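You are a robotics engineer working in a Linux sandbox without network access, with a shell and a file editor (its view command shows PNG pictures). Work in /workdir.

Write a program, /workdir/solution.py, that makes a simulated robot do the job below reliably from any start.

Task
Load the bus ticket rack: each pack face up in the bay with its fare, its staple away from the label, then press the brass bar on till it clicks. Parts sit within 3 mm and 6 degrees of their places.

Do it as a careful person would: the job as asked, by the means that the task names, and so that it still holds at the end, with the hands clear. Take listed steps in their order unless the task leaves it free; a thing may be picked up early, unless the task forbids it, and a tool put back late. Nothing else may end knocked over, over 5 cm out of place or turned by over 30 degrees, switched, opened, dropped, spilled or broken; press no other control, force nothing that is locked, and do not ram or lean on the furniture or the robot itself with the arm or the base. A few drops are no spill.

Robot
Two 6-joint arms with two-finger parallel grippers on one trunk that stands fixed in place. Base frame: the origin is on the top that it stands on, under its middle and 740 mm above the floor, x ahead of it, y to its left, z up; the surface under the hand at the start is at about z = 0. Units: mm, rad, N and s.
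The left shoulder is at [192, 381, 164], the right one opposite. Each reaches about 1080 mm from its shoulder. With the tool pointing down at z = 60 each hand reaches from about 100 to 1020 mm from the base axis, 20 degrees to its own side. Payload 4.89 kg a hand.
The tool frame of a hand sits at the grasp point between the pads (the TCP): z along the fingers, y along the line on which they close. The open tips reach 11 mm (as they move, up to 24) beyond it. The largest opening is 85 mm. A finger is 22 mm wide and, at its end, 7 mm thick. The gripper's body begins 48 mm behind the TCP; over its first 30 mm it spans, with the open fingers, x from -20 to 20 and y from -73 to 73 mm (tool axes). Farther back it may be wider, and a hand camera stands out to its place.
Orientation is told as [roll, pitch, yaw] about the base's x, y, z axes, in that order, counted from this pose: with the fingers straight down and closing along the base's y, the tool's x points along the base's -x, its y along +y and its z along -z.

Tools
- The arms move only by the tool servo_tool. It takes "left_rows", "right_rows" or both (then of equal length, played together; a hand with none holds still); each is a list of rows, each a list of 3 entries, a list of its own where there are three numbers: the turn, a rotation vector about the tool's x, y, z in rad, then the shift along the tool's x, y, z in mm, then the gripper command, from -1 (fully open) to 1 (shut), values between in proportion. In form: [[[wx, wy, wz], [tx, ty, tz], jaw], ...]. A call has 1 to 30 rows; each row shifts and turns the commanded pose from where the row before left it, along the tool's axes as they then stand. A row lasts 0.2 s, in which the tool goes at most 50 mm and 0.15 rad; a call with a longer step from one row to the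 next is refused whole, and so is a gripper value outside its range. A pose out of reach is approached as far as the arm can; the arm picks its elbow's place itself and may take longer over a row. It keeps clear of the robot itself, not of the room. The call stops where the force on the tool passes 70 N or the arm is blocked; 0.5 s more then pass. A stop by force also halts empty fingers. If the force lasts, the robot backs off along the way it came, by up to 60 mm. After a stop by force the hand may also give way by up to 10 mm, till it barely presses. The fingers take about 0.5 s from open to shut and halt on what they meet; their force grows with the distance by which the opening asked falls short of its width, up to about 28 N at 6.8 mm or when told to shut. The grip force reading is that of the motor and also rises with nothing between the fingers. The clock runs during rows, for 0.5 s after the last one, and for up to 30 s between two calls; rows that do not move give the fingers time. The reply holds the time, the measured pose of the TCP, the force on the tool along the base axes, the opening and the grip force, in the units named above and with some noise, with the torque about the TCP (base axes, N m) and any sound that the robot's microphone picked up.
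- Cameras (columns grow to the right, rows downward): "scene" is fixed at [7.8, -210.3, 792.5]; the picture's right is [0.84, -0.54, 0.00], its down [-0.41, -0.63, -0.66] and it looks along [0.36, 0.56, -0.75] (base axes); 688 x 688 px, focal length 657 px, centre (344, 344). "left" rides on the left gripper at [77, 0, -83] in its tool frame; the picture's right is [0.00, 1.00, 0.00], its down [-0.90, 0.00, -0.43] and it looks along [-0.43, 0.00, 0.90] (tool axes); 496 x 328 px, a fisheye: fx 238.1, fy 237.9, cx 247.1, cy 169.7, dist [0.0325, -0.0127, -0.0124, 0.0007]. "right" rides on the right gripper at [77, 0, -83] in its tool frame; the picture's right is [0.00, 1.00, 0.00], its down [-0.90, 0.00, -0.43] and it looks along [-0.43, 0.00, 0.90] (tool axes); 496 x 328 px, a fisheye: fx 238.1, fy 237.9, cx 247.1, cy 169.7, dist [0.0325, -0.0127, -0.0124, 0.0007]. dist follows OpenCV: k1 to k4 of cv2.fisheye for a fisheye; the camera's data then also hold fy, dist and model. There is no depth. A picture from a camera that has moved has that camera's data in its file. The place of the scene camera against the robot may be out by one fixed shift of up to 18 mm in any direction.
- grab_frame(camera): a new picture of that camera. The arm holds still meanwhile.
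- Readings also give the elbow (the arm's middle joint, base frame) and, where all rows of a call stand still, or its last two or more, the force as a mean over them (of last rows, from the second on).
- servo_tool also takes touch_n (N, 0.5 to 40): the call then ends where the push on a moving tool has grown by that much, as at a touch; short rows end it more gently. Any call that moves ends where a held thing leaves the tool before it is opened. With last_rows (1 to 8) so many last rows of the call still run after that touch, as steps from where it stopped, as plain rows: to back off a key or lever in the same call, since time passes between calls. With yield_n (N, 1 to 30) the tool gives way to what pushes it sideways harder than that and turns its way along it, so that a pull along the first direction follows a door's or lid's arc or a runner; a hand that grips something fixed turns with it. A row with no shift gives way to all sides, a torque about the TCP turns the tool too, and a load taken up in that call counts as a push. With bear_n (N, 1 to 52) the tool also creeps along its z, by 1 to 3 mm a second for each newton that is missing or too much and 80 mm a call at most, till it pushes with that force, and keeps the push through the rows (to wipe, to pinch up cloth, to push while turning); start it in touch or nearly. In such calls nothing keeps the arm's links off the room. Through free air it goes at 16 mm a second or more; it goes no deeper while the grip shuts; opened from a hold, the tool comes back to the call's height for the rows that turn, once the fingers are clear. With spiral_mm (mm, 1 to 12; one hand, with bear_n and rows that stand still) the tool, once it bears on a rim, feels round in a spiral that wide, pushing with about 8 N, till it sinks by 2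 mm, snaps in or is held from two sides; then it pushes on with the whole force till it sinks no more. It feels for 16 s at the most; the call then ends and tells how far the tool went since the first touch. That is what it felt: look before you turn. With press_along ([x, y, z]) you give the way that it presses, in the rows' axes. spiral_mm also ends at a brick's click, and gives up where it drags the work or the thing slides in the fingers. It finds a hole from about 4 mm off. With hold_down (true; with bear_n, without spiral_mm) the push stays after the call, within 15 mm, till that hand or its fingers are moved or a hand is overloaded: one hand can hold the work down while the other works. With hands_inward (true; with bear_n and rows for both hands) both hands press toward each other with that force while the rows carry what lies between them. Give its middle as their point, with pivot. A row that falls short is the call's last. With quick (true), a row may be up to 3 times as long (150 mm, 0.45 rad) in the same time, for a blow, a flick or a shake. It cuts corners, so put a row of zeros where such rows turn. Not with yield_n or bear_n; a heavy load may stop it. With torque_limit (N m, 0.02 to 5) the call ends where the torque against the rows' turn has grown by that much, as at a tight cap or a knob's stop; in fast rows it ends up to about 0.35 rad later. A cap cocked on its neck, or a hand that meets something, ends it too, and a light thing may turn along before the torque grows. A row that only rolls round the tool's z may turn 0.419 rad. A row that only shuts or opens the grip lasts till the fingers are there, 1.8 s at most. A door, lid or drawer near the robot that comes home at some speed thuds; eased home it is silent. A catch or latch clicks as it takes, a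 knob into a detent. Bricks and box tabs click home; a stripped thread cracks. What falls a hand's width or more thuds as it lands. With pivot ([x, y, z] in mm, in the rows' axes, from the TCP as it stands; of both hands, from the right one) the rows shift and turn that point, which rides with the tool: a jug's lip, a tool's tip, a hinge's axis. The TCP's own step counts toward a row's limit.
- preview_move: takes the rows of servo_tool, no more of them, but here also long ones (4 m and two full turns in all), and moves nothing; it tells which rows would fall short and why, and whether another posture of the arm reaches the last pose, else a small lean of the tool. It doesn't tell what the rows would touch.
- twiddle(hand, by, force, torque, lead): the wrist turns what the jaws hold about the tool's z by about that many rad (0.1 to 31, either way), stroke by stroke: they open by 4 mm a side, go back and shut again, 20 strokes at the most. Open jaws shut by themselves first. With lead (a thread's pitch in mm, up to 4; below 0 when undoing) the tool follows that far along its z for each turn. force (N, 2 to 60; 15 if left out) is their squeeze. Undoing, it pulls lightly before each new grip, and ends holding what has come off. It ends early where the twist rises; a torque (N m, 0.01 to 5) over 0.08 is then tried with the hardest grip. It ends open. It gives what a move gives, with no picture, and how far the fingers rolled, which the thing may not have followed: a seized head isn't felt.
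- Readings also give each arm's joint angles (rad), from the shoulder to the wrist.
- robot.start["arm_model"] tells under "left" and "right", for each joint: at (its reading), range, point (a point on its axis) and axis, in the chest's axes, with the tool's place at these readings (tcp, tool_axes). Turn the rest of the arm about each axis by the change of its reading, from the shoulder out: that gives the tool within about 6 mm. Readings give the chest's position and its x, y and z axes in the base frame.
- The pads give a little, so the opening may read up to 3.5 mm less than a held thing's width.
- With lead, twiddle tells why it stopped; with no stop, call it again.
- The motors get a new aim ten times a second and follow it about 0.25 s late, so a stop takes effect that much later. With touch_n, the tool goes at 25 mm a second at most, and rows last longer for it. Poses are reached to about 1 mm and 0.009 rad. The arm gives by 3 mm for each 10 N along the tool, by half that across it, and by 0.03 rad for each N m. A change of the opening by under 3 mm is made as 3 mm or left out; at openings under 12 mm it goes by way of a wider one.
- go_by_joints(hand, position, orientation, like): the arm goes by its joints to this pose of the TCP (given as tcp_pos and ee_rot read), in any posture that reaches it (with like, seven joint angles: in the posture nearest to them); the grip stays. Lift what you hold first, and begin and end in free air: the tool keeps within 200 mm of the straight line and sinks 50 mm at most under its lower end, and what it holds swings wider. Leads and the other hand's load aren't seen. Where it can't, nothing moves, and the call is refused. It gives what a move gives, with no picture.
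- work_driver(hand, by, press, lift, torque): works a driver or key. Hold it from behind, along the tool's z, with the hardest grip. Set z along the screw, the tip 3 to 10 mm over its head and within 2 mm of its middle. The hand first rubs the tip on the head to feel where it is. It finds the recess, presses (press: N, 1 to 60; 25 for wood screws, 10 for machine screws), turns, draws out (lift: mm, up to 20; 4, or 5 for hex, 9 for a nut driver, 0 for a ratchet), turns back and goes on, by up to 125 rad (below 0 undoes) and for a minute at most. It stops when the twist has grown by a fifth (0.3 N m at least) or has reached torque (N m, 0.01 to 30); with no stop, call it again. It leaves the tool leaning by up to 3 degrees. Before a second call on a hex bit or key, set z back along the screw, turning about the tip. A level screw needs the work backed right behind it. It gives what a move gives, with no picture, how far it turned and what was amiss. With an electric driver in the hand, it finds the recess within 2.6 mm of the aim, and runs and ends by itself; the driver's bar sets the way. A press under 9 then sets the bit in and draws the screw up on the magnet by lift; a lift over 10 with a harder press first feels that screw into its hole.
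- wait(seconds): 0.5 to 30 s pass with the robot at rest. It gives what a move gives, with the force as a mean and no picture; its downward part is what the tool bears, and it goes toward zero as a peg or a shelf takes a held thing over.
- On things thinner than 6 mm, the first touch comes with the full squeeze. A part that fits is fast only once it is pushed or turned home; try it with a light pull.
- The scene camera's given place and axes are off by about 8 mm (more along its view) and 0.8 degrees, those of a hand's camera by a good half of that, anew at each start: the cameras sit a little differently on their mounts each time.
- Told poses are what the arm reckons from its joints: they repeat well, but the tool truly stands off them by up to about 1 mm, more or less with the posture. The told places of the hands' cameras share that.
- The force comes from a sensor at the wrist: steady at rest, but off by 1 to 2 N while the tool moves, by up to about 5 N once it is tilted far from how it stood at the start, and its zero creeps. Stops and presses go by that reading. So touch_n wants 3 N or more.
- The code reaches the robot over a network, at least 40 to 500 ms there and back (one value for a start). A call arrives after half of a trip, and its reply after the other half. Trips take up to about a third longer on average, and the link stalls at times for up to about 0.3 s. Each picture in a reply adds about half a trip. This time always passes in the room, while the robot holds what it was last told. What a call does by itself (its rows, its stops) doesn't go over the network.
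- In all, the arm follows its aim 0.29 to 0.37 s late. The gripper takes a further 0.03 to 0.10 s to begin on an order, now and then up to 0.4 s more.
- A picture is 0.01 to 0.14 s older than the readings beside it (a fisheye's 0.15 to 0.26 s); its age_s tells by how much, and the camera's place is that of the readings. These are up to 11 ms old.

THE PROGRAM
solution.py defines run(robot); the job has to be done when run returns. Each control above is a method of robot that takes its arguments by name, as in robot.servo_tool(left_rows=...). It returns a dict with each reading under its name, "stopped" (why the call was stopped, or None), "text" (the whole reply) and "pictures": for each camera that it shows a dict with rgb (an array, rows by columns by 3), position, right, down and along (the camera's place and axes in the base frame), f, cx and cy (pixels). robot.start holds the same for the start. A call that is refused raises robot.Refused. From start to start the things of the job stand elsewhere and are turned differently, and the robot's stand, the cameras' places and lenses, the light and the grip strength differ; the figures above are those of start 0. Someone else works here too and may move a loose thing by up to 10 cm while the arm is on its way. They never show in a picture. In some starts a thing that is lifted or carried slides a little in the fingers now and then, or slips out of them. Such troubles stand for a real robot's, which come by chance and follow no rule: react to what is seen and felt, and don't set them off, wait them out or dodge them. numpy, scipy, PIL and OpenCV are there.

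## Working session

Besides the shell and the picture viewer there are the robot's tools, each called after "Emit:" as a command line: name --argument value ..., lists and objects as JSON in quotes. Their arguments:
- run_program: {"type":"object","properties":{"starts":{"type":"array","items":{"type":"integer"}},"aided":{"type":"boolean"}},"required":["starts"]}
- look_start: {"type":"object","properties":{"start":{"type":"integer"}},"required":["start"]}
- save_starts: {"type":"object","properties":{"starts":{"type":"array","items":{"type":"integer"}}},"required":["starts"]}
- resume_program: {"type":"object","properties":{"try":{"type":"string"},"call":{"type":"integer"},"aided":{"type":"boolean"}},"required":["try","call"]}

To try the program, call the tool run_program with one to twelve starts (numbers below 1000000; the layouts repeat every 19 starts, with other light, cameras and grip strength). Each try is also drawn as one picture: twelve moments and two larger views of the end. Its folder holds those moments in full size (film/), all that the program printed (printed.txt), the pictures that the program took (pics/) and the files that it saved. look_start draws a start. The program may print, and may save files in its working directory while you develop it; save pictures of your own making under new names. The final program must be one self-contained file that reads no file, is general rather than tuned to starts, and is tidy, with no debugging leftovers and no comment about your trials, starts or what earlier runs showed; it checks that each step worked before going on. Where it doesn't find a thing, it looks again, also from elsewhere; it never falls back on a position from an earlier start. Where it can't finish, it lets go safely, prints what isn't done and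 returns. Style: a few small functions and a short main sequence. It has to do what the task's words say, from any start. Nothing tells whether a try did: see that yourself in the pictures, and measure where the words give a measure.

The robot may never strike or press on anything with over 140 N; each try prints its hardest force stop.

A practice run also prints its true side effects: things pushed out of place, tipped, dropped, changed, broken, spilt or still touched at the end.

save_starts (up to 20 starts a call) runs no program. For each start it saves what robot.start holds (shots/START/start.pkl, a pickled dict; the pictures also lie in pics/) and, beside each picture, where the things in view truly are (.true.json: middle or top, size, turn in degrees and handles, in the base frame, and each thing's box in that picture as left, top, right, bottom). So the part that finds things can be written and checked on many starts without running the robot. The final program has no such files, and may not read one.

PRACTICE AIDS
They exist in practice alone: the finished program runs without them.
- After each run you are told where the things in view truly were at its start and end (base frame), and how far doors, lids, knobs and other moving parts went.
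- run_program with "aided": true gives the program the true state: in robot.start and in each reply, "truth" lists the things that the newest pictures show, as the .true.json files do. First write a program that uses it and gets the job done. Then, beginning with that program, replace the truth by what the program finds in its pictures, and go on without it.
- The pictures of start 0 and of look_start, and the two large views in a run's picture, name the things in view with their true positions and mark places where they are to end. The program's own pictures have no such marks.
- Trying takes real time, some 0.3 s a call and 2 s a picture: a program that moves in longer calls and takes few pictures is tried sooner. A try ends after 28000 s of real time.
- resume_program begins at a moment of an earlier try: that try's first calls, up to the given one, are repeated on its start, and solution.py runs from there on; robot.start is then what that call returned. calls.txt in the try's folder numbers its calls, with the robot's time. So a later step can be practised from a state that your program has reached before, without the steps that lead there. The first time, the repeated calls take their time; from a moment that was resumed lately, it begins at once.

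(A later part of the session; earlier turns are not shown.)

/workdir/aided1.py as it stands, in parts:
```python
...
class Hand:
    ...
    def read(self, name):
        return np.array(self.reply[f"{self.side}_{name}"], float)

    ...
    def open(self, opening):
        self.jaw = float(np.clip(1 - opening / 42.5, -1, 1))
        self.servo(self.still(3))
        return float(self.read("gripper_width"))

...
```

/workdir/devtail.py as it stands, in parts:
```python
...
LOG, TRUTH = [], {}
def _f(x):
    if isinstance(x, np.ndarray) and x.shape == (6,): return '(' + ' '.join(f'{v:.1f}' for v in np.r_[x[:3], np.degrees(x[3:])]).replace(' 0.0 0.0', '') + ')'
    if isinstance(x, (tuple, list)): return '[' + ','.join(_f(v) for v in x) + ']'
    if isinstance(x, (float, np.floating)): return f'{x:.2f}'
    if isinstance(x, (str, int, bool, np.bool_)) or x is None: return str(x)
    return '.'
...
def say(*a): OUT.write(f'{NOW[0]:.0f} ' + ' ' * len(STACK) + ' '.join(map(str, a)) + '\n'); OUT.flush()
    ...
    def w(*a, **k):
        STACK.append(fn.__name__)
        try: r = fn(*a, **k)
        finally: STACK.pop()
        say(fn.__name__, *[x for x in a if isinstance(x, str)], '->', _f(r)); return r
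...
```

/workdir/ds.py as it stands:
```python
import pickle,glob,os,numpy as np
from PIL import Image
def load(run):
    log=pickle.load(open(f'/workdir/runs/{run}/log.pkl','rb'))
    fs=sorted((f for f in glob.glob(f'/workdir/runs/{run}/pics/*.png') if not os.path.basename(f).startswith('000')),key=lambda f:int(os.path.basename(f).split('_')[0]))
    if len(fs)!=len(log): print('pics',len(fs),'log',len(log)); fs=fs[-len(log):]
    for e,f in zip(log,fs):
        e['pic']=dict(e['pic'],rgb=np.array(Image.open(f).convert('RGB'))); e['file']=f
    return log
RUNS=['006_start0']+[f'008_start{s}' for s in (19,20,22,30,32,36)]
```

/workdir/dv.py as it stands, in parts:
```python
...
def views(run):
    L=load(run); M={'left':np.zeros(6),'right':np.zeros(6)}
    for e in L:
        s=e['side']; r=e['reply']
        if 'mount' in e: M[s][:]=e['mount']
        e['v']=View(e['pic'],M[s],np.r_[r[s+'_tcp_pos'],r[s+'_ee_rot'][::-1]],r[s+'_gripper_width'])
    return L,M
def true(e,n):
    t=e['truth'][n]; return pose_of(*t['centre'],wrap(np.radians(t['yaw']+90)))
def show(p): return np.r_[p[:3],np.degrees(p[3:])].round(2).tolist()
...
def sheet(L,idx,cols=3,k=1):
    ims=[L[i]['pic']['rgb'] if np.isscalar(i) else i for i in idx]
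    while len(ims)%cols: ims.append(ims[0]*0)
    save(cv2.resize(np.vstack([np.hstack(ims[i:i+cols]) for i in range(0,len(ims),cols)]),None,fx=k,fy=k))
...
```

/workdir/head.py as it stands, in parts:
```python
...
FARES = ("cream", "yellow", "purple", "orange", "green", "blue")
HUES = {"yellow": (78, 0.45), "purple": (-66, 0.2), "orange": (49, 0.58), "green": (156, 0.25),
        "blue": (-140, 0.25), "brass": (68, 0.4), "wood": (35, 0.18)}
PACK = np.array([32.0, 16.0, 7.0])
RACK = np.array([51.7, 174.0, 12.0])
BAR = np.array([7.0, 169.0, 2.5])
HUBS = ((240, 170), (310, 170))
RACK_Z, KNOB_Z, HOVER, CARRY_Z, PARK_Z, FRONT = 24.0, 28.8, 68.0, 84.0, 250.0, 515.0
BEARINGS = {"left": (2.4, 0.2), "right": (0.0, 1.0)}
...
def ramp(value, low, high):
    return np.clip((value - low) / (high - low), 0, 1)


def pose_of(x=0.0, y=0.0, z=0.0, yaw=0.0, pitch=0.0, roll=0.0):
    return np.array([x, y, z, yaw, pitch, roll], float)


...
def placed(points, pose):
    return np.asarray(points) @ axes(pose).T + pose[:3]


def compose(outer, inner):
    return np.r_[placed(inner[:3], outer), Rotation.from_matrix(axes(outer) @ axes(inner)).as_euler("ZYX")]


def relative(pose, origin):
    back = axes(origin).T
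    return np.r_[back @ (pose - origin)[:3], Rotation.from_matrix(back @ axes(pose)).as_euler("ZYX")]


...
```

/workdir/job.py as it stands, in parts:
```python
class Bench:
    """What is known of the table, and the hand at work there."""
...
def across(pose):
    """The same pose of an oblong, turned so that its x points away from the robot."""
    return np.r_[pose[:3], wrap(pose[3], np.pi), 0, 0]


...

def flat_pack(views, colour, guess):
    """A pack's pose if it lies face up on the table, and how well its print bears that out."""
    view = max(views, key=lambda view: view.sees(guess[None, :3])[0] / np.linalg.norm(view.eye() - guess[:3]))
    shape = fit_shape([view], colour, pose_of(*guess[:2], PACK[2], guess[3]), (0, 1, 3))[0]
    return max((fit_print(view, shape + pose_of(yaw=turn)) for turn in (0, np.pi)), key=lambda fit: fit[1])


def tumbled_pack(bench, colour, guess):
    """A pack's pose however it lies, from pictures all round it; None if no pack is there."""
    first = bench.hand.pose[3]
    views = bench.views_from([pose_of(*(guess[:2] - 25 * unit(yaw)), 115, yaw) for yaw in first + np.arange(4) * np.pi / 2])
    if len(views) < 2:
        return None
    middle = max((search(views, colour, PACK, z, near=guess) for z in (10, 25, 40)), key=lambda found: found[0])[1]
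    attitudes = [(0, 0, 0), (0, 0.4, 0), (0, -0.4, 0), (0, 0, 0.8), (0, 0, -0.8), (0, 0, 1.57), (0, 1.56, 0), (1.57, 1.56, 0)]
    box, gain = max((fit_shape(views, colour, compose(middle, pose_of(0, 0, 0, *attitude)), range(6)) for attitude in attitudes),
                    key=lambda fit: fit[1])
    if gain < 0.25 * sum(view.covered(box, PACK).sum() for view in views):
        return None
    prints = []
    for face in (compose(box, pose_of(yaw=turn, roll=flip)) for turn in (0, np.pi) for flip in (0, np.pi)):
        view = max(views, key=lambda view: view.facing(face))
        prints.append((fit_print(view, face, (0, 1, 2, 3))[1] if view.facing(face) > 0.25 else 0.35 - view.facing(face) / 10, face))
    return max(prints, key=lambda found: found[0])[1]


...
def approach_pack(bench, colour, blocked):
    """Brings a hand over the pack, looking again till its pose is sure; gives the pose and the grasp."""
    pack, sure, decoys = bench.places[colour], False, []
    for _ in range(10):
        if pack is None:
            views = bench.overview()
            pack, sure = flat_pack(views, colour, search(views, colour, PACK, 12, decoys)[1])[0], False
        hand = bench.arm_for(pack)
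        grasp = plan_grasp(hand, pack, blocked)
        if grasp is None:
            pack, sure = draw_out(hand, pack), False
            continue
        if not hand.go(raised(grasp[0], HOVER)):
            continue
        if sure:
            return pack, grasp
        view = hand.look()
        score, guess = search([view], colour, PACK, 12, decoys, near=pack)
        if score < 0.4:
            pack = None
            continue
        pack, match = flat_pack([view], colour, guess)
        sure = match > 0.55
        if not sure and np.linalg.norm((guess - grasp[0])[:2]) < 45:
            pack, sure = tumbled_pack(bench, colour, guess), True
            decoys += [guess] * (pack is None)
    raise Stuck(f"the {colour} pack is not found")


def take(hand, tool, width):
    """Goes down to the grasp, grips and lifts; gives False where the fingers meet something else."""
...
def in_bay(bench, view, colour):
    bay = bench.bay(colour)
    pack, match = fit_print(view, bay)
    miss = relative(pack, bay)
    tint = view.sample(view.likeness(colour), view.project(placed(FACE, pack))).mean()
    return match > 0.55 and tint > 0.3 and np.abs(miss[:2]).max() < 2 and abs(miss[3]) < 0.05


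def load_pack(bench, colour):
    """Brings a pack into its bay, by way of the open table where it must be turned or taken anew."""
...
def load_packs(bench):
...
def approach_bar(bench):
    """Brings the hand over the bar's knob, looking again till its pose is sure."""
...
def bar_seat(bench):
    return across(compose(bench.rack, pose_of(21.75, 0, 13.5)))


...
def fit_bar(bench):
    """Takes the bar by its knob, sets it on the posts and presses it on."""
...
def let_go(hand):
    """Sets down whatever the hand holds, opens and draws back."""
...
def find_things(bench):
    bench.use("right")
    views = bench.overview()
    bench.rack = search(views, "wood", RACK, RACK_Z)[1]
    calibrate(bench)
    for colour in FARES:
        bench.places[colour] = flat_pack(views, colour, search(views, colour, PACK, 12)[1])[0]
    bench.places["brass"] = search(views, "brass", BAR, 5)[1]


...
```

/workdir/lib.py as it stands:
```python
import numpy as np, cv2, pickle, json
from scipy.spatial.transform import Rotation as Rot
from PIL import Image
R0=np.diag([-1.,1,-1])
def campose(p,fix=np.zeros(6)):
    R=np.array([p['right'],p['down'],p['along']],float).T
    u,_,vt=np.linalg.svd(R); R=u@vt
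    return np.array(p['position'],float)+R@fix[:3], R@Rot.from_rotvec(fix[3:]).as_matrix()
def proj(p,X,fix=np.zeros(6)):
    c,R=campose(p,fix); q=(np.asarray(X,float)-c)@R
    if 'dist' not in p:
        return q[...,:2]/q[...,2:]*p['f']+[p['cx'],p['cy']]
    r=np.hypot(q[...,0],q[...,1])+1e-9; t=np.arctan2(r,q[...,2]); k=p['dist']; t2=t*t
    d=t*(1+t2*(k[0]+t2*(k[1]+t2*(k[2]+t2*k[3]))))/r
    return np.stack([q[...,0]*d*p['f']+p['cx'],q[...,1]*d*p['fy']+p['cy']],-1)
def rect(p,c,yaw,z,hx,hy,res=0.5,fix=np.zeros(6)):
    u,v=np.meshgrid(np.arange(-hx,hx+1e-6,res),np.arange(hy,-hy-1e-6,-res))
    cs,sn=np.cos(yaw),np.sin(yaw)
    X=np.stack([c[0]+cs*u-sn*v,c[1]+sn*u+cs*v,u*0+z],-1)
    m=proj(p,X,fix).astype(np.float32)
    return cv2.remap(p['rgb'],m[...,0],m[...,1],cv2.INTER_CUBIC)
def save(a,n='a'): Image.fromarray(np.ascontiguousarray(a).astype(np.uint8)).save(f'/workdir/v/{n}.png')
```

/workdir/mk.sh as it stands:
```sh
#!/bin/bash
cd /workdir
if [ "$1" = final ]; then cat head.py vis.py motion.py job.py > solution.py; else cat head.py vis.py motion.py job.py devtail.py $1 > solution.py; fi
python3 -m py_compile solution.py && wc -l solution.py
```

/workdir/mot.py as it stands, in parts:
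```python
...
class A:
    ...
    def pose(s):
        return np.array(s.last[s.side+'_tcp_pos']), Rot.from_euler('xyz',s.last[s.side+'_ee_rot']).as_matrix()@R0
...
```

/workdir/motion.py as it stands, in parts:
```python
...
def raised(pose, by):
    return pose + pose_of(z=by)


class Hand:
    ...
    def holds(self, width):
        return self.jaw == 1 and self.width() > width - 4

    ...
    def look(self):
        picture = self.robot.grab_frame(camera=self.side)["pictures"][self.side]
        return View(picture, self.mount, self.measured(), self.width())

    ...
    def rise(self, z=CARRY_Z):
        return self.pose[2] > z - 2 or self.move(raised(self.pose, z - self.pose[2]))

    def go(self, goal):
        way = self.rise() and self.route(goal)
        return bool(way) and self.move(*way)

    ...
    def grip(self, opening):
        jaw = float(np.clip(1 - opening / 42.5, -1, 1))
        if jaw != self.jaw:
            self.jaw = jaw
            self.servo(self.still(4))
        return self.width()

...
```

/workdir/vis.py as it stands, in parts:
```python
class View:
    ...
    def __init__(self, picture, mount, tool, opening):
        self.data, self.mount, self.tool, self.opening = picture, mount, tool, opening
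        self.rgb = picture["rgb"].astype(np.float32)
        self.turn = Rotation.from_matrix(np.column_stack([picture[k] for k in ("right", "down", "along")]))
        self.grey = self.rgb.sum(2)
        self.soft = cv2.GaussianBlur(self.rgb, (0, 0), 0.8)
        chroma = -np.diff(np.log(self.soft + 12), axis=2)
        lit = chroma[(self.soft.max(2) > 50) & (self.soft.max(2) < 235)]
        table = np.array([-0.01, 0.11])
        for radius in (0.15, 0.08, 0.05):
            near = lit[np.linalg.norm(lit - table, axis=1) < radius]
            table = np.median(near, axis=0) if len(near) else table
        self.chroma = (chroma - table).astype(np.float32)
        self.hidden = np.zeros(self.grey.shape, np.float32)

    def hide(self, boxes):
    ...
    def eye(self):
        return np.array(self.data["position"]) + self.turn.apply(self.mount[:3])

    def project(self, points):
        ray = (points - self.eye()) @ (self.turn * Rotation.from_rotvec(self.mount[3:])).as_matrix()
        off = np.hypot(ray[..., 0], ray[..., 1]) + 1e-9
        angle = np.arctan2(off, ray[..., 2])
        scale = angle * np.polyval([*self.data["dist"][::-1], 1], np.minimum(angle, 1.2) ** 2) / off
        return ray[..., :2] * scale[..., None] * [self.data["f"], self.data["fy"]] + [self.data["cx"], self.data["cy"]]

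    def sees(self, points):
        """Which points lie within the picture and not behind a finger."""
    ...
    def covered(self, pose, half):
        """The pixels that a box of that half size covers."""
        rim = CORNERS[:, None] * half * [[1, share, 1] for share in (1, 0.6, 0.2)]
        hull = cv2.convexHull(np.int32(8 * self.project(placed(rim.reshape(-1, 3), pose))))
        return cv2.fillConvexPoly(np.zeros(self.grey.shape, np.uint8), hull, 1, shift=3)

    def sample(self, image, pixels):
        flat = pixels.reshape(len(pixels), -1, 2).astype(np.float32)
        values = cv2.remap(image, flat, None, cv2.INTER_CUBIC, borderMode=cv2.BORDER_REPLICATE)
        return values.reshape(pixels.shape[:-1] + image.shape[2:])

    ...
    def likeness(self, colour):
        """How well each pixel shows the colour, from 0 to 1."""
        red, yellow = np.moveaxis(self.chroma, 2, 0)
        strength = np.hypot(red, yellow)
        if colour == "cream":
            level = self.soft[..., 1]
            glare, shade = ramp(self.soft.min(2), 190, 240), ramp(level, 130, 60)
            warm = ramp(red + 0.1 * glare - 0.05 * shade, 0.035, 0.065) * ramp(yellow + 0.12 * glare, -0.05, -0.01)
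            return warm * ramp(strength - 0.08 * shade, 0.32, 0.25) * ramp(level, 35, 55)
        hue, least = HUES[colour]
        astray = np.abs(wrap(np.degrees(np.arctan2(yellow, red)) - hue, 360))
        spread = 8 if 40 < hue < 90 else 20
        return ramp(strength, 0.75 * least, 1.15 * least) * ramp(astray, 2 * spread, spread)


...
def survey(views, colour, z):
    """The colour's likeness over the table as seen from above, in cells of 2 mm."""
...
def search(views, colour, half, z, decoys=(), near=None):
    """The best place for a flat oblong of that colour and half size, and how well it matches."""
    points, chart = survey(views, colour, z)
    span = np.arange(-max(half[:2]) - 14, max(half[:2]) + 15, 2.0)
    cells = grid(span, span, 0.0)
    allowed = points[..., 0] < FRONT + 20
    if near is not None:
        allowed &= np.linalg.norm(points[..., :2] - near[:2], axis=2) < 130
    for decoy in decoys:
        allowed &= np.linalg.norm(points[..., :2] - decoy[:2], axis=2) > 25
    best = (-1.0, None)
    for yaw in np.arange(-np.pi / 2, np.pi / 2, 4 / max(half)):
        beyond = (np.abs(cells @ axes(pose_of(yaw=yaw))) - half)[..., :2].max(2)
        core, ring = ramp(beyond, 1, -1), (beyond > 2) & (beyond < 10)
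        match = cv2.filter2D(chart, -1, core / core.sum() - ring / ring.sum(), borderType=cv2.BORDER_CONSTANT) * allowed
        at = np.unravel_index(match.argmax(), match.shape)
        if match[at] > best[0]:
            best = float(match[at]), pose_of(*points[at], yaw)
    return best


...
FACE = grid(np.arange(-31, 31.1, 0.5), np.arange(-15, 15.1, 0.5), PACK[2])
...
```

```bash
cd /workdir && python3 - <<'E'
s=open('vis.py').read()
s=s.replace('''        self.hidden = np.zeros(self.grey.shape, np.float32)
''','''        self.hidden = self.label = np.zeros(self.grey.shape, np.float32)
''')
s=s.replace('''            return warm * ramp(strength - 0.08 * shade, 0.32, 0.25) * ramp(level, 35, 55)
        hue, least = HUES[colour]
''','''            return np.minimum(warm * ramp(strength - 0.08 * shade, 0.32, 0.25) * ramp(level, 35, 55), 1 - 0.6 * self.label)
        hue, least = HUES[colour]
        least = least * np.interp(self.soft.max(2), [110, 190, 245], [1.3, 1.0, 0.5])
''')
open('vis.py','w').write(s)
E
cat > t5.py <<'E'
from dv import *
import glob,os,sys
runs=[os.path.basename(r) for r in sorted(glob.glob('runs/01[23]_*'))]+['010_start20','010_start30','009_start20']
LABEL=np.array([12.5,157.5,0.1])
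for run in runs:
    L,M=views(run); e0=L[3]; rack=true(e0,'ticket rack'); rack[2]=24
    V=[e['v'] for e in L[:4]]
    for v in V: v.label=v.covered(compose(rack,pose_of(-38.7)),LABEL)
    out=[]
    for c in FARES:
        t=true(e0,c+' ticket pack')
        s,p=search(V,c,PACK,12); ok=np.linalg.norm((p-t)[:2])<12
        s2,p2=search(V,c,PACK,12,[t,compose(t,pose_of(20)),compose(t,pose_of(-20))])
        out.append(f"{c[:3]} {s:.2f}{'' if ok else '!!'}/{s2:.2f}")
    out.append('wood %.2f brass %.2f'%(search(V,'wood',RACK,24)[0],search(V,'brass',BAR,5)[0]))
    print(run,' '.join(out),flush=True)
E
time python3 t5.py
```

```text
012_start38 cre 0.41/0.32 yel 0.95/0.34 pur 0.94/0.17 ora 0.89/0.18 gre 0.91/0.25 blu 0.96/0.17 wood 0.82 brass 0.92
012_start39 cre 0.75/0.43 yel 0.95/0.33 pur 0.98/0.28 ora 0.73/0.48 gre 0.95/0.18 blu 0.90/0.15 wood 0.85 brass 0.93
012_start40 cre 0.84/0.36 yel 0.94/0.35 pur 0.96/0.18 ora 0.94/0.19 gre 0.95/0.16 blu 0.94/0.18 wood 0.85 brass 0.92
012_start41 cre 0.95/0.26 yel 0.96/0.33 pur 0.97/0.16 ora 0.96/0.18 gre 0.94/0.18 blu 0.96/0.16 wood 0.86 brass 0.96
012_start42 cre 0.80/0.31 yel 0.96/0.38 pur 0.98/0.21 ora 0.93/0.15 gre 0.97/0.18 blu 0.91/0.18 wood 0.84 brass 0.91
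012_start43 cre 0.94/0.87 yel 0.95/0.29 pur 1.00/0.17 ora 0.93/0.17 gre 0.95/0.14 blu 0.90/0.20 wood 0.83 brass 0.92
013_start44 cre 0.91/0.24 yel 0.92/0.38 pur 0.85/0.17 ora 0.86/0.20 gre 0.98/0.16 blu 0.97/0.16 wood 0.87 brass 0.96
013_start45 cre 0.99/0.28 yel 0.95/0.35 pur 0.96/0.18 ora 0.93/0.19 gre 0.95/0.19 blu 0.94/0.18 wood 0.81 brass 0.92
013_start46 cre 0.88/0.50 yel 0.96/0.31 pur 0.90/0.18 ora 0.95/0.15 gre 0.97/0.21 blu 0.96/0.18 wood 0.84 brass 0.94
013_start47 cre 0.97/0.34 yel 0.93/0.37 pur 0.96/0.15 ora 0.93/0.18 gre 0.92/0.17 blu 0.94/0.19 wood 0.88 brass 0.94
013_start48 cre 0.92/0.39 yel 0.93/0.38 pur 0.93/0.16 ora 0.90/0.17 gre 0.94/0.19 blu 0.97/0.16 wood 0.84 brass 0.92
013_start49 cre 0.91/0.35 yel 0.96/0.32 pur 0.90/0.22 ora 0.92/0.17 gre 0.97/0.20 blu 0.95/0.17 wood 0.86 brass 0.88
013_start50 cre 0.82/0.40 yel 0.95/0.34 pur 0.97/0.20 ora 0.94/0.17 gre 0.97/0.15 blu 0.97/0.17 wood 0.86 brass 0.93
010_start20 cre 0.71/0.32 yel 0.95/0.33 pur 0.99/0.16 ora 0.94/0.16 gre 0.95/0.17 blu 0.94/0.17 wood 0.85 brass 0.87
010_start30 cre 0.94/0.49 yel 0.95/0.33 pur 0.88/0.19 ora 0.92/0.15 gre 0.96/0.20 blu 0.96/0.16 wood 0.86 brass 0.89
009_start20 cre 0.71/0.32 yel 0.96/0.33 pur 0.99/0.16 ora 0.94/0.16 gre 0.95/0.17 blu 0.94/0.17 wood 0.85 brass 0.87
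real	2m31.788s
user	2m32.292s
sys	0m1.118s
```

```bash
cd /workdir && cat > t6.py <<'E'
from dv import *
ims=[]
LABEL=np.array([12.5,157.5,0.1])
for run in ('012_start43','013_start46','010_start30','012_start39'):
    L,M=views(run); e0=L[3]; rack=true(e0,'ticket rack'); rack[2]=24
    V=[e['v'] for e in L[:4]]
    for v in V: v.label=v.covered(compose(rack,pose_of(-38.7)),LABEL)
    t=true(e0,'cream ticket pack')
    print(run,[ (round(s,2),show(p)) for s,p in [search(V,'cream',PACK,12,[t,compose(t,pose_of(20)),compose(t,pose_of(-20))])]])
    p,c=survey(V,'cream',12)
    top=0;w=1e-6
    for v in V:
        ray=v.eye()-p; st=v.sees(p)*(ray[...,2]/np.linalg.norm(ray,axis=2))**6
        top=top+st[...,None]*v.sample(v.rgb,v.project(p)); w=w+st
    top=top/w[...,None]
    ims.append(np.hstack([top[::-1,::-1],np.dstack([c*255]*3)[::-1,::-1]]).clip(0,255).astype(np.uint8))
save(np.vstack(ims))
E
python3 t6.py
```

```text
012_start43 [(0.87, [464.0, 702.0, 12.0, 3.11, 0.0, 0.0])]
013_start46 [(0.5, [532.0, 86.0, 12.0, 89.05, 0.0, 0.0])]
010_start30 [(0.49, [534.0, 10.0, 12.0, 89.05, 0.0, 0.0])]
012_start39 [(0.43, [16.0, 192.0, 12.0, -90.0, 0.0, 0.0])]
```

View /workdir/v/a.png

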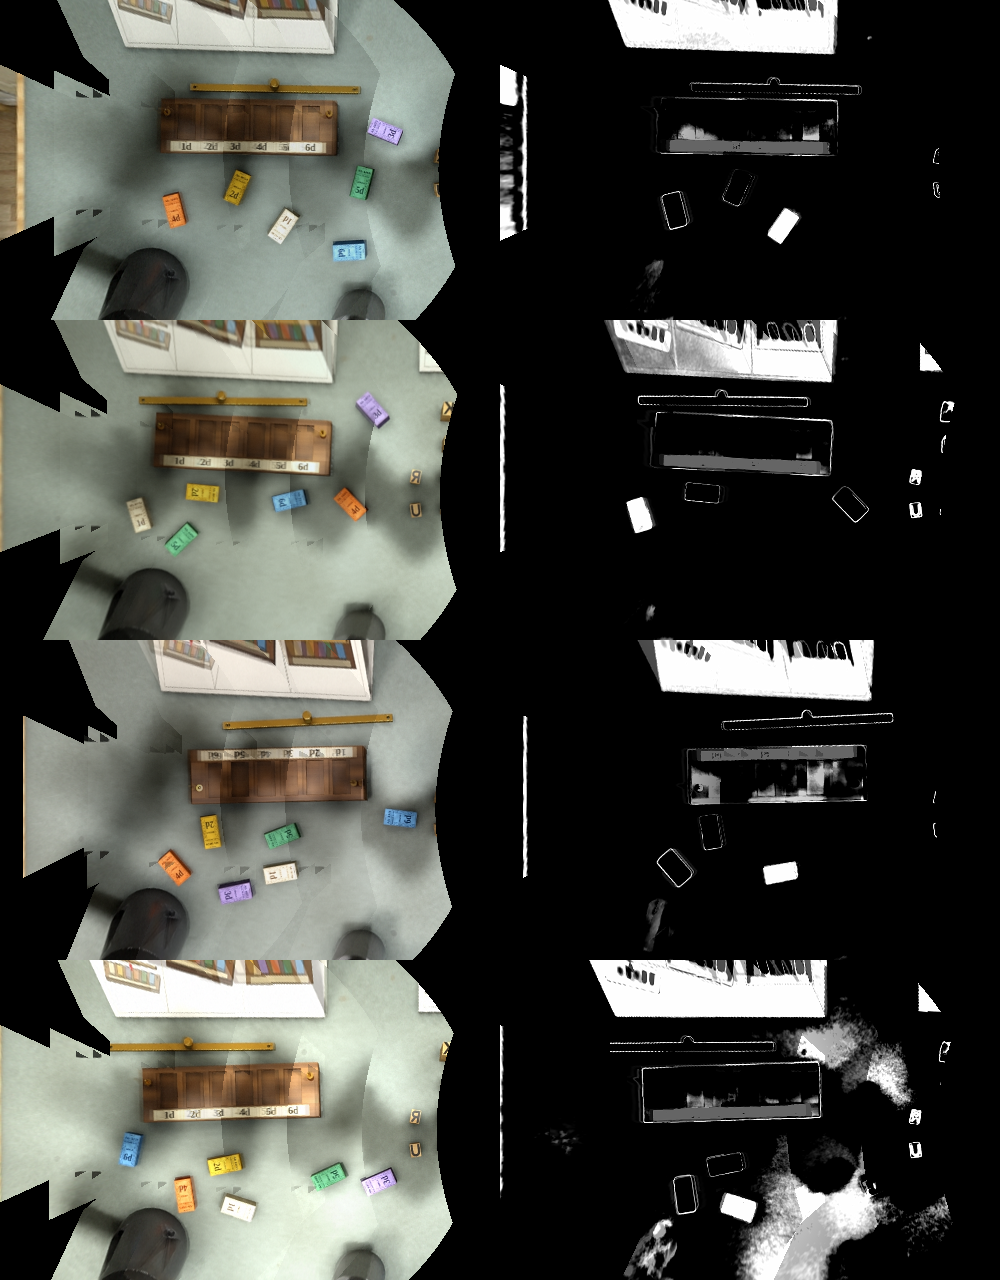

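```bash
cd /workdir && python3 - <<'E'
s=open('vis.py').read()
s=s.replace('''            glare, shade = ramp(self.soft.min(2), 190, 240), ramp(level, 130, 60)
''','''            ink = cv2.morphologyEx(level, cv2.MORPH_BLACKHAT, np.ones((5, 5)))
            inked = ramp(cv2.morphologyEx(ink, cv2.MORPH_CLOSE, np.ones((15, 15))), 5, 12)
            glare, shade = inked * ramp(self.soft.min(2), 160, 210), ramp(level, 130, 60)
''')
s=s.replace("allowed = points[..., 0] < FRONT + 20","allowed = (points[..., 0] < FRONT + 10) & (points[..., 1] < 630)")
open('vis.py','w').write(s)
E
sed -i "s/('012_start43','013_start46','010_start30','012_start39')/('012_start38','010_start20','013_start50','012_start39')/; s/print(run,\[/print(run,search(V,'cream',PACK,12)[0],[/" t6.py; python3 t6.py
```

```text
012_start38 0.6138016581535339 [(0.31, [358.0, 318.0, 12.0, -90.0, 0.0, 0.0])]
010_start20 0.8224310874938965 [(0.32, [360.0, 316.0, 12.0, 74.73, 0.0, 0.0])]
013_start50 0.8182754516601562 [(0.39, [524.0, 400.0, 12.0, -82.84, 0.0, 0.0])]
012_start39 0.6032899618148804 [(0.34, [100.0, 402.0, 12.0, -68.51, 0.0, 0.0])]
```

View /workdir/v/a.png

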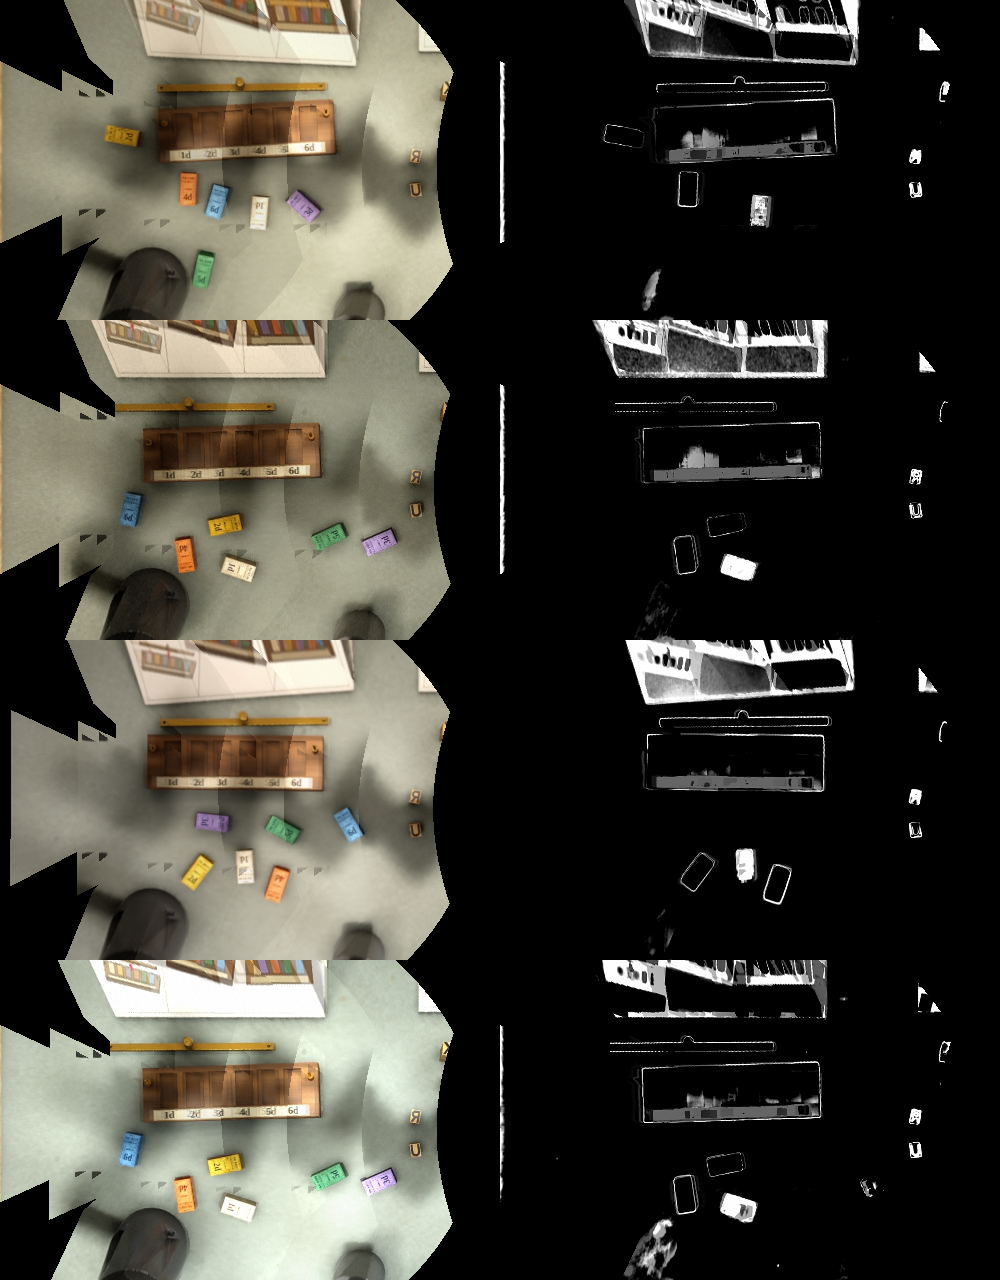

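```bash
cd /workdir && python3 - <<'E'
s=open('job.py').read()
s=s.replace('''def flat_pack(''','''def spot_pack(bench, views, colour, z=12, **where):
    """Searches the views for a pack, which the rack's pale label is not to pass for."""
    for view in views:
        view.label = view.covered(compose(bench.rack, pose_of(-38.7)), LABEL)
    return search(views, colour, PACK, z, **where)


def flat_pack(''')
s=s.replace("search(views, colour, PACK, z, near=guess)","spot_pack(bench, views, colour, z, near=guess)")
s=s.replace("search(views, colour, PACK, 12, decoys)[1]","spot_pack(bench, views, colour, decoys=decoys)[1]")
s=s.replace("search([view], colour, PACK, 12, decoys, near=pack)","spot_pack(bench, [view], colour, decoys=decoys, near=pack)")
s=s.replace("search(views, colour, PACK, 12)[1]","spot_pack(bench, views, colour)[1]")
s=s.replace('''    tint = view.sample(view.likeness(colour), view.project(placed(FACE, pack))).mean()
    return match > 0.55 and tint > 0.3 and''','''    tint = max(FARES, key=lambda other: view.sample(view.likeness(other), view.project(placed(FACE, pack))).mean())
    return match > 0.55 and tint == colour and''')
open('job.py','w').write(s)
s=open('head.py').read()
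s=s.replace("BAR = np.array([7.0, 169.0, 2.5])\n","BAR = np.array([7.0, 169.0, 2.5])\nLABEL = np.array([12.5, 157.5, 0.1])\n")
open('head.py','w').write(s)
E
cat > x_drop.py <<'E'
def truth_of(bench, name):
    bench.hand.look()
    t = TRUTH.get(name, {})
    return f"{t.get('centre')} yaw {t.get('yaw')} size {t.get('size')}"
def experiment(robot):
    rng = np.random.default_rng(int(abs(robot.start['right_tcp_pos'][0]) * 10) + int(robot.start['pictures']['scene']['rgb'][::7, ::7].sum()))
    bench = Bench(robot)
    find_things(bench)
    reach = lambda colour: np.linalg.norm(bench.places[colour][:2] - bench.hands["right"].base)
    for colour in sorted(FARES, key=reach):
        try:
            pack, (tool, width, turn) = approach_pack(bench, colour, [])
            hand = bench.hand
            bench.places[colour] = pack
            if take(hand, tool, width) and hand.holds(width):
                spot = compose(bench.rack, pose_of(rng.uniform(-65, 50), rng.uniform(-175, 175), 60, rng.uniform(-np.pi, np.pi)))
                hand.go(spot)
                hand.grip(width + 14); hand.rise(100)
                say('DROP', colour, _f(relative(spot, bench.rack)), truth_of(bench, colour + ' ticket pack'))
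                bench.places[colour] = pose_of(*hand.pose[:2], 7, hand.pose[3])
            t0 = NOW[0]
            load_pack(bench, colour)
            say('RECOVERED', colour, round(NOW[0] - t0))
        except Stuck as e:
            say('STUCK', colour, e); let_go(bench.hand)
    try:
        load_packs(bench)
        bar, hand = approach_bar(bench), bench.hand
        knob = across(compose(bar, pose_of(z=KNOB_Z)))
        hand.go(raised(knob, 50))
        if take(hand, knob, 18) and hand.holds(18):
            goal = raised(bar_seat(bench), KNOB_Z + 28); u = rng.uniform(0.3, 1)
            hand.go(hand.pose * (1 - u) + goal * u)
            hand.grip(36); hand.rise(120)
            say('DROP bar', round(u, 2), truth_of(bench, 'keeper bar'))
        bench.places['brass'] = across(raised(hand.pose, -75))
        t0 = NOW[0]
        fit_bar(bench)
        say('RECOVERED bar', round(NOW[0] - t0))
    except Stuck as e:
        say('STUCK', e)
    let_go(bench.hand)
E
./mk.sh x_drop.py
```

```text
972 solution.py
```

Emit:
run_program --starts '[51,52,53]' --aided true

```text
start 51: the program ran to its end; ended at 866 s after 483 calls; force stops 0; side effects: none; picture: runs/014_start51/film.png
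truly, at the start (base frame, mm): ticket rack middle [384.0, 220.0, 23.0], turned -90.0 degrees; cream ticket pack middle [276.0, 437.0, 7.0], turned 158.0 degrees; yellow ticket pack middle [263.0, 259.0, 7.0], turned -153.0 degrees; purple ticket pack middle [275.0, -5.0, 7.0], turned -83.0 degrees; orange ticket pack middle [281.0, 148.0, 7.0], turned -174.0 degrees; green ticket pack middle [117.0, 126.0, 7.0], turned 154.0 degrees; blue ticket pack middle [155.0, 346.0, 7.0], turned 159.0 degrees; keeper bar middle [473.0, 171.0, 11.0], turned -93.0 degrees; leaflet middle [623.0, 275.0, 133.0], turned -91.0 degrees; letter r block middle [325.0, -112.0, 12.0], turned -101.0 degrees; letter u block middle [260.0, -112.0, 12.0], turned -83.0 degrees; letter j block middle [390.0, -175.0, 12.0], turned -93.0 degrees; letter l block middle [325.0, -175.0, 12.0], turned -96.0 degrees; letter k block middle [455.0, -175.0, 12.0], turned -95.0 degrees; letter u block middle [260.0, -175.0, 12.0], turned -101.0 degrees
truly, at the end (base frame, mm): ticket rack middle [384.0, 220.0, 23.0], turned -89.0 degrees; cream ticket pack middle [391.0, 345.0, 27.0], turned -89.0 degrees; yellow ticket pack middle [391.0, 296.0, 27.0], turned -90.0 degrees; purple ticket pack middle [391.0, 245.0, 27.0], turned -89.0 degrees; orange ticket pack middle [391.0, 195.0, 27.0], turned -90.0 degrees; green ticket pack middle [392.0, 145.0, 27.0], turned -90.0 degrees; blue ticket pack middle [392.0, 95.0, 27.0], turned -90.0 degrees; keeper bar middle [405.0, 220.0, 46.0], turned -89.0 degrees; leaflet middle [623.0, 275.0, 133.0], turned -91.0 degrees; letter r block middle [325.0, -112.0, 12.0], turned -101.0 degrees; letter u block middle [260.0, -112.0, 12.0], turned -83.0 degrees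; letter j block middle [390.0, -175.0, 12.0], turned -93.0 degrees; letter k block middle [455.0, -175.0, 12.0], turned -95.0 degrees; letter l block middle [325.0, -175.0, 12.0], turned -96.0 degrees; letter u block middle [260.0, -175.0, 12.0], turned -101.0 degrees

start 52: the program ran to its end; ended at 843 s after 501 calls; force stops 0; side effects: none; picture: runs/014_start52/film.png
truly, at the start (base frame, mm): ticket rack middle [377.0, 230.0, 23.0], turned -90.0 degrees; cream ticket pack middle [186.0, 240.0, 7.0], turned -178.0 degrees; yellow ticket pack middle [299.0, 518.0, 7.0], turned -148.0 degrees; purple ticket pack middle [393.0, -42.0, 7.0], turned 20.0 degrees; orange ticket pack middle [250.0, 395.0, 7.0], turned -37.0 degrees; green ticket pack middle [271.0, 87.0, 7.0], turned 104.0 degrees; blue ticket pack middle [158.0, 21.0, 7.0], turned 54.0 degrees; keeper bar middle [485.0, 285.0, 11.0], turned -94.0 degrees; leaflet middle [626.0, 131.0, 133.0], turned -89.0 degrees; letter r block middle [325.0, -112.0, 12.0], turned -101.0 degrees; letter u block middle [260.0, -112.0, 12.0], turned -83.0 degrees; letter j block middle [390.0, -175.0, 12.0], turned -93.0 degrees; letter l block middle [325.0, -175.0, 12.0], turned -96.0 degrees; letter k block middle [455.0, -175.0, 12.0], turned -95.0 degrees; letter u block middle [260.0, -175.0, 12.0], turned -101.0 degrees
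truly, at the end (base frame, mm): ticket rack middle [378.0, 230.0, 23.0], turned -90.0 degrees; cream ticket pack middle [386.0, 355.0, 27.0], turned -90.0 degrees; yellow ticket pack middle [299.0, 518.0, 7.0], turned -148.0 degrees; purple ticket pack middle [385.0, 256.0, 27.0], turned -90.0 degrees; orange ticket pack middle [385.0, 205.0, 27.0], turned -91.0 degrees; green ticket pack middle [386.0, 156.0, 27.0], turned -90.0 degrees; blue ticket pack middle [385.0, 105.0, 27.0], turned -90.0 degrees; keeper bar middle [485.0, 285.0, 11.0], turned -94.0 degrees; leaflet middle [639.0, -330.0, 133.0], turned -90.0 degrees; type chase middle [375.0, -330.0, 8.0], turned -90.0 degrees; letter k block middle [455.0, -175.0, 12.0], turned -95.0 degrees; letter j block middle [390.0, -175.0, 12.0], turned -93.0 degrees; letter l block middle [325.0, -175.0, 12.0], turned -96.0 degrees; letter u block middle [260.0, -175.0, 12.0], turned -101.0 degrees; leaflet middle [626.0, 131.0, 133.0], turned -89.0 degrees; letter r block middle [325.0, -112.0, 12.0], turned -101.0 degrees

start 53: the program ran to its end; ended at 1036 s after 652 calls; force stops 0; side effects: none; picture: runs/014_start53/film.png
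truly, at the start (base frame, mm): ticket rack middle [374.0, 203.0, 23.0], turned -88.0 degrees; cream ticket pack middle [274.0, 267.0, 7.0], turned -5.0 degrees; yellow ticket pack middle [170.0, 364.0, 7.0], turned 151.0 degrees; purple ticket pack middle [238.0, -27.0, 7.0], turned 141.0 degrees; orange ticket pack middle [251.0, 128.0, 7.0], turned -170.0 degrees; green ticket pack middle [148.0, 144.0, 7.0], turned 103.0 degrees; blue ticket pack middle [262.0, 366.0, 7.0], turned -78.0 degrees; keeper bar middle [484.0, 85.0, 11.0], turned -89.0 degrees; leaflet middle [631.0, 144.0, 133.0], turned -88.0 degrees; letter r block middle [325.0, -162.0, 12.0], turned -101.0 degrees; letter k block middle [455.0, -225.0, 12.0], turned -95.0 degrees; letter j block middle [390.0, -225.0, 12.0], turned -93.0 degrees; letter u block middle [260.0, -162.0, 12.0], turned -83.0 degrees; letter l block middle [325.0, -225.0, 12.0], turned -96.0 degrees; letter u block middle [260.0, -225.0, 12.0], turned -101.0 degrees
truly, at the end (base frame, mm): ticket rack middle [374.0, 203.0, 23.0], turned -88.0 degrees; cream ticket pack middle [378.0, 329.0, 27.0], turned -88.0 degrees; yellow ticket pack middle [378.0, 279.0, 27.0], turned -88.0 degrees; purple ticket pack middle [381.0, 229.0, 27.0], turned -88.0 degrees; orange ticket pack middle [381.0, 179.0, 27.0], turned -88.0 degrees; green ticket pack middle [384.0, 129.0, 27.0], turned -88.0 degrees; blue ticket pack middle [384.0, 79.0, 27.0], turned -88.0 degrees; keeper bar middle [417.0, 208.0, 37.0], turned -88.0 degrees; leaflet middle [631.0, 144.0, 133.0], turned -88.0 degrees; letter r block middle [325.0, -162.0, 12.0], turned -101.0 degrees; letter u block middle [260.0, -162.0, 12.0], turned -83.0 degrees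; letter j block middle [390.0, -225.0, 12.0], turned -93.0 degrees; letter k block middle [455.0, -225.0, 12.0], turned -95.0 degrees; letter l block middle [325.0, -225.0, 12.0], turned -96.0 degrees
```

```bash
cd /workdir && cat > odd2.sh <<'E'
for r in runs/$1*; do echo "== $r"; grep -E "DROP|RECOV|STUCK|tumbled_pack|draw_out|set_aside|take -> False|Trace|Error|check_rack -> False|approach_bar|lower_bar|press_home|left the tool" $r/trace.txt | grep -v "move failed" | sed -E 's/ +/ /g; s/stopped in row.*left the tool.*/DROPPED/' | cut -c1-${2:-120}; done
E
bash odd2.sh 014
```

```text
== runs/014_start51
89 DROP purple (37.7 99.4 60.0 -99.2) [421.0, 319.0, 31.0] yaw 172.0 size [32.0, 64.0, 14.0]
116 tumbled_pack purple -> (421.1 318.1 31.1 -98.1 -0.7 -2.8)
156 RECOVERED purple 67
196 DROP green (-36.6 -99.2 60.0 -107.3) [348.0, 120.0, 31.0] yaw 164.0 size [32.0, 64.0, 14.0]
219 tumbled_pack green -> (347.5 119.6 30.1 -105.4 -1.4 -2.1)
258 RECOVERED green 62
292 DROP orange (6.8 -69.9 60.0 -148.9) [391.0, 149.0, 41.0] yaw 122.0 size [32.0, 64.0, 14.0]
322 tumbled_pack orange -> (390.8 148.8 41.3 -147.2 -2.4 -5.8)
360 RECOVERED orange 68
389 DROP yellow (-53.5 -78.8 60.0 97.9) [319.0, 138.0, 16.0] yaw -174.0 size [32.0, 64.0, 14.0]
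417 tumbled_pack yellow -> (319.1 137.9 17.4 96.1 -0.8 -86.2)
445 set_aside yellow -> None
486 RECOVERED yellow 97
541 DROP blue (-17.6 33.8 60.0 -99.8) [366.0, 263.0, 41.0] yaw -102.0 size [32.0, 64.0, 14.0]
566 tumbled_pack blue -> (366.1 262.3 41.1 -11.8 -2.9 -21.6)
600 set_aside blue -> None
640 RECOVERED blue 99
673 DROP cream (19.4 -158.7 60.0 -14.3) [378.0, 29.0, 16.0] yaw 91.0 size [32.0, 64.0, 14.0]
705 tumbled_pack cream -> (378.4 28.6 16.7 -179.2 0.1 -41.5)
740 set_aside cream -> None
780 RECOVERED cream 107
790 approach_bar -> (472.9 170.5 2.5 -3.0)
808 DROP bar 0.8 [420.0, 210.0, 45.0] yaw -90.0 size [338.0, 18.0, 22.0]
819 approach_bar -> (419.3 210.1 36.9 -0.1 0.0 -0.1)
846 lower_bar -> 66.34
848 press_home -> True
866 approach_bar -> (405.0 220.0 36.9 0.5 0.0 -0.1)
866 RECOVERED bar 58
== runs/014_start52
91 DROP blue (11.3 -20.9 60.0 -104.8) [389.0, 209.0, 31.0] yaw 165.0 size [32.0, 64.0, 14.0]
112 tumbled_pack blue -> (388.8 208.6 29.5 -104.8 -3.7 -0.9)
149 RECOVERED blue 58
171 DROP purple (-25.2 -162.6 60.0 -131.2) [393.0, -41.0, 7.0] yaw 21.0 size [32.0, 64.0, 14.0]
202 RECOVERED purple 30
228 DROP green (-21.8 -138.6 60.0 -137.7) [355.0, 91.0, 41.0] yaw 132.0 size [32.0, 64.0, 14.0]
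254 tumbled_pack green -> (355.6 90.5 40.5 -138.4 -2.3 -2.4)
292 RECOVERED green 64
323 DROP cream (-61.4 168.3 60.0 115.4) [301.0, 386.0, 7.0] yaw 0.0 size [32.0, 64.0, 14.0]
332 take -> False
361 set_aside cream -> None
398 RECOVERED cream 75
428 DROP orange (-46.7 62.1 60.0 -63.4) [303.0, 278.0, 7.0] yaw 172.0 size [32.0, 64.0, 14.0]
437 take -> False
476 set_aside orange -> None
517 RECOVERED orange 89
688 STUCK yellow the rack is not found
843 STUCK the rack is not found
== runs/014_start53
83 DROP purple (18.3 -162.8 60.0 -131.7) [381.0, 21.0, 29.0] yaw 172.0 size [32.0, 64.0, 14.0]
106 tumbled_pack purple -> (381.5 21.1 27.7 -99.5 50.5 -2.3)
135 set_aside purple -> None
163 RECOVERED purple 80
188 DROP green (-13.1 -6.4 60.0 -142.1) [361.0, 194.0, 37.0] yaw 130.0 size [32.0, 64.0, 14.0]
214 tumbled_pack green -> (360.6 193.7 36.6 -141.5 7.8 -7.8)
304 set_aside green -> None
333 RECOVERED green 145
362 DROP orange (-60.0 27.7 60.0 122.9) [308.0, 227.0, 28.0] yaw 34.0 size [32.0, 64.0, 14.0]
370 take -> False
402 tumbled_pack orange -> (306.8 226.6 30.3 121.2 7.8 -36.3)
428 set_aside orange -> None
465 RECOVERED orange 103
487 DROP cream (-45.4 -2.3 60.0 104.4) [298.0, 188.0, 7.0] yaw 5.0 size [32.0, 64.0, 14.0]
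496 take -> False
523 set_aside cream -> None
560 RECOVERED cream 73
598 DROP yellow (-37.4 99.6 60.0 27.1) [330.0, 298.0, 31.0] yaw 30.0 size [32.0, 64.0, 14.0]
628 tumbled_pack yellow -> (329.1 298.1 33.4 119.3 0.2 -37.1)
658 set_aside yellow -> None
696 RECOVERED yellow 98
728 DROP blue (-2.6 -36.7 60.0 133.1) [371.0, 165.0, 41.0] yaw 44.0 size [32.0, 64.0, 14.0]
754 tumbled_pack blue -> (371.0 164.7 40.5 133.3 1.6 -3.3)
786 RECOVERED blue 58
795 approach_bar -> (483.5 85.3 2.5 1.2)
812 DROP bar 0.95 [417.0, 199.0, 37.0] yaw -88.0 size [338.0, 18.0, 22.0]
820 approach_bar -> (408.1 199.8 44.4 1.7 0.0 -0.4)
848 approach_bar -> (408.3 199.7 44.2 1.7 0.0 -0.4)
877 approach_bar -> (408.2 201.3 44.3 1.7 0.0 -0.5)
905 approach_bar -> (408.6 200.2 43.6 1.8 0.0 -0.2)
919 servo {} (408.7 200.3 84.1 1.7 -0.1 0.2) [0.2, 0.6, -0.4] 0.0 DROPPED
933 approach_bar -> (408.5 201.3 44.1 1.8 0.0 -0.3)
961 approach_bar -> (408.7 201.6 44.0 1.9 0.0 -0.0)
990 approach_bar -> (408.5 201.1 44.0 1.8 0.0 -0.3)
1018 approach_bar -> (408.9 205.5 43.5 1.5 0.0 -0.7)
1032 servo {} (409.1 205.6 72.8 1.7 0.0 0.2) [-0.2, 0.7, 0.7] 0.0 DROPPED
1036 STUCK the bar is not pressed on
```

```bash
cd /workdir && grep -n "" runs/014_start52/trace.txt | sed -n '/RECOVERED orange/,/STUCK yellow/p' | cut -c1-140 | head -50; cat > t7.py <<'E'
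from dv import *
import sys
L,M=views(sys.argv[1]); idx=[int(a) for a in sys.argv[2:]]
sheet(L,idx,3)
E
```

```text
242:517 RECOVERED orange 89
243:547   look 46 (337.8 230.8 162.8 179.9 -0.2 -0.1)
244:559   look 47 (377.4 231.1 109.3 89.8 -0.1 -0.1)
245:564   look 48 (397.4 230.2 164.2 0.1 -0.1 0.1)
246:567   look 49 (392.2 329.6 82.1 0.0 -0.1 0.1)
247:571   look 50 (392.0 130.3 82.1 0.0 0.1 -0.1)
248:571   search wood -> [0.49,(376.0 266.0 24.0 -0.4)]
249:571   fit_edges -> [(374.6 268.4 32.3 -0.2),0.63]
250:571   fit_edges -> [(379.6 276.4 22.6 179.9),0.33]
251:571   fit_edges -> [(377.0 261.0 24.0 0.7),0.74]
252:571   fit_edges -> [(377.3 260.9 24.0 0.1),0.61]
253:576   look 51 (260.6 20.3 170.1 0.1 0.0 -0.1)
254:578   look 52 (260.5 230.1 170.7 0.0 0.1 -0.1)
255:581   look 53 (420.6 420.0 170.4 0.0 0.1 -0.1)
256:584   look 54 (420.6 219.7 169.9 0.1 0.1 -0.1)
257:586   look 55 (420.0 19.8 169.3 0.1 0.0 -0.1)
258:586   search wood -> [0.44,(376.0 234.0 24.0 -0.4)]
259:597   look 56 (336.5 234.4 164.0 179.4 -0.1 -0.2)
260:608   look 57 (376.7 233.9 109.3 89.4 0.0 0.1)
261:614   look 58 (396.4 233.9 164.5 -0.5 -0.2 -0.2)
262:616   look 59 (391.6 333.9 82.6 -0.6 -0.2 0.1)
263:620   look 60 (389.9 134.1 82.2 -0.5)
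264:620   search wood -> [0.54,(376.0 264.0 24.0 -0.4)]
265:620   fit_edges -> [(374.6 268.3 32.5 -0.1),0.59]
266:620   fit_edges -> [(379.6 276.0 22.8 180.0),0.36]
267:620   fit_edges -> [(376.9 260.8 24.0 1.0),0.72]
268:620   fit_edges -> [(377.3 260.6 24.0 0.1),0.61]
269:634   look 61 (328.1 520.2 171.0 -89.8 0.1 -0.1)
270:636   look 62 (329.4 330.3 170.4 -89.8 0.1 -0.1)
271:638   look 63 (259.7 199.8 170.8 -89.8 0.1 0.0)
272:641   look 64 (330.8 19.8 170.1 -89.8 0.1 0.0)
273:641   search wood -> [0.48,(382.0 234.0 24.0 -0.4)]
274:648   look 65 (342.0 234.4 163.4 179.5 -0.2 -0.1)
275:660   look 66 (382.3 233.8 109.2 89.3 0.0 -0.2)
276:666   look 67 (402.8 233.9 164.1 -0.1 0.0 -0.4)
277:668   look 68 (397.4 333.7 81.9 -0.2 -0.1 0.1)
278:672   look 69 (395.9 133.8 81.7 -0.6)
279:672   search wood -> [0.47,(376.0 264.0 24.0 -0.4)]
280:672   fit_edges -> [(374.5 267.9 32.8 -0.1),0.61]
281:672   fit_edges -> [(379.6 276.2 22.3 179.8),0.34]
282:672   fit_edges -> [(376.8 260.6 24.0 1.0),0.75]
283:672   fit_edges -> [(377.2 260.4 24.0 0.2),0.62]
284:682   look 70 (299.8 -19.6 171.1 90.2 -0.1 0.1)
285:684   look 71 (300.0 130.1 170.1 89.8 0.1 0.0)
286:686   look 72 (309.9 280.5 170.3 89.9 0.1 0.1)
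287:688   look 73 (330.1 410.2 170.2 89.8 0.2 0.1)
288:688   search wood -> [0.51,(376.0 228.0 24.0 -0.4)]
289:688 STUCK yellow the rack is not found
```

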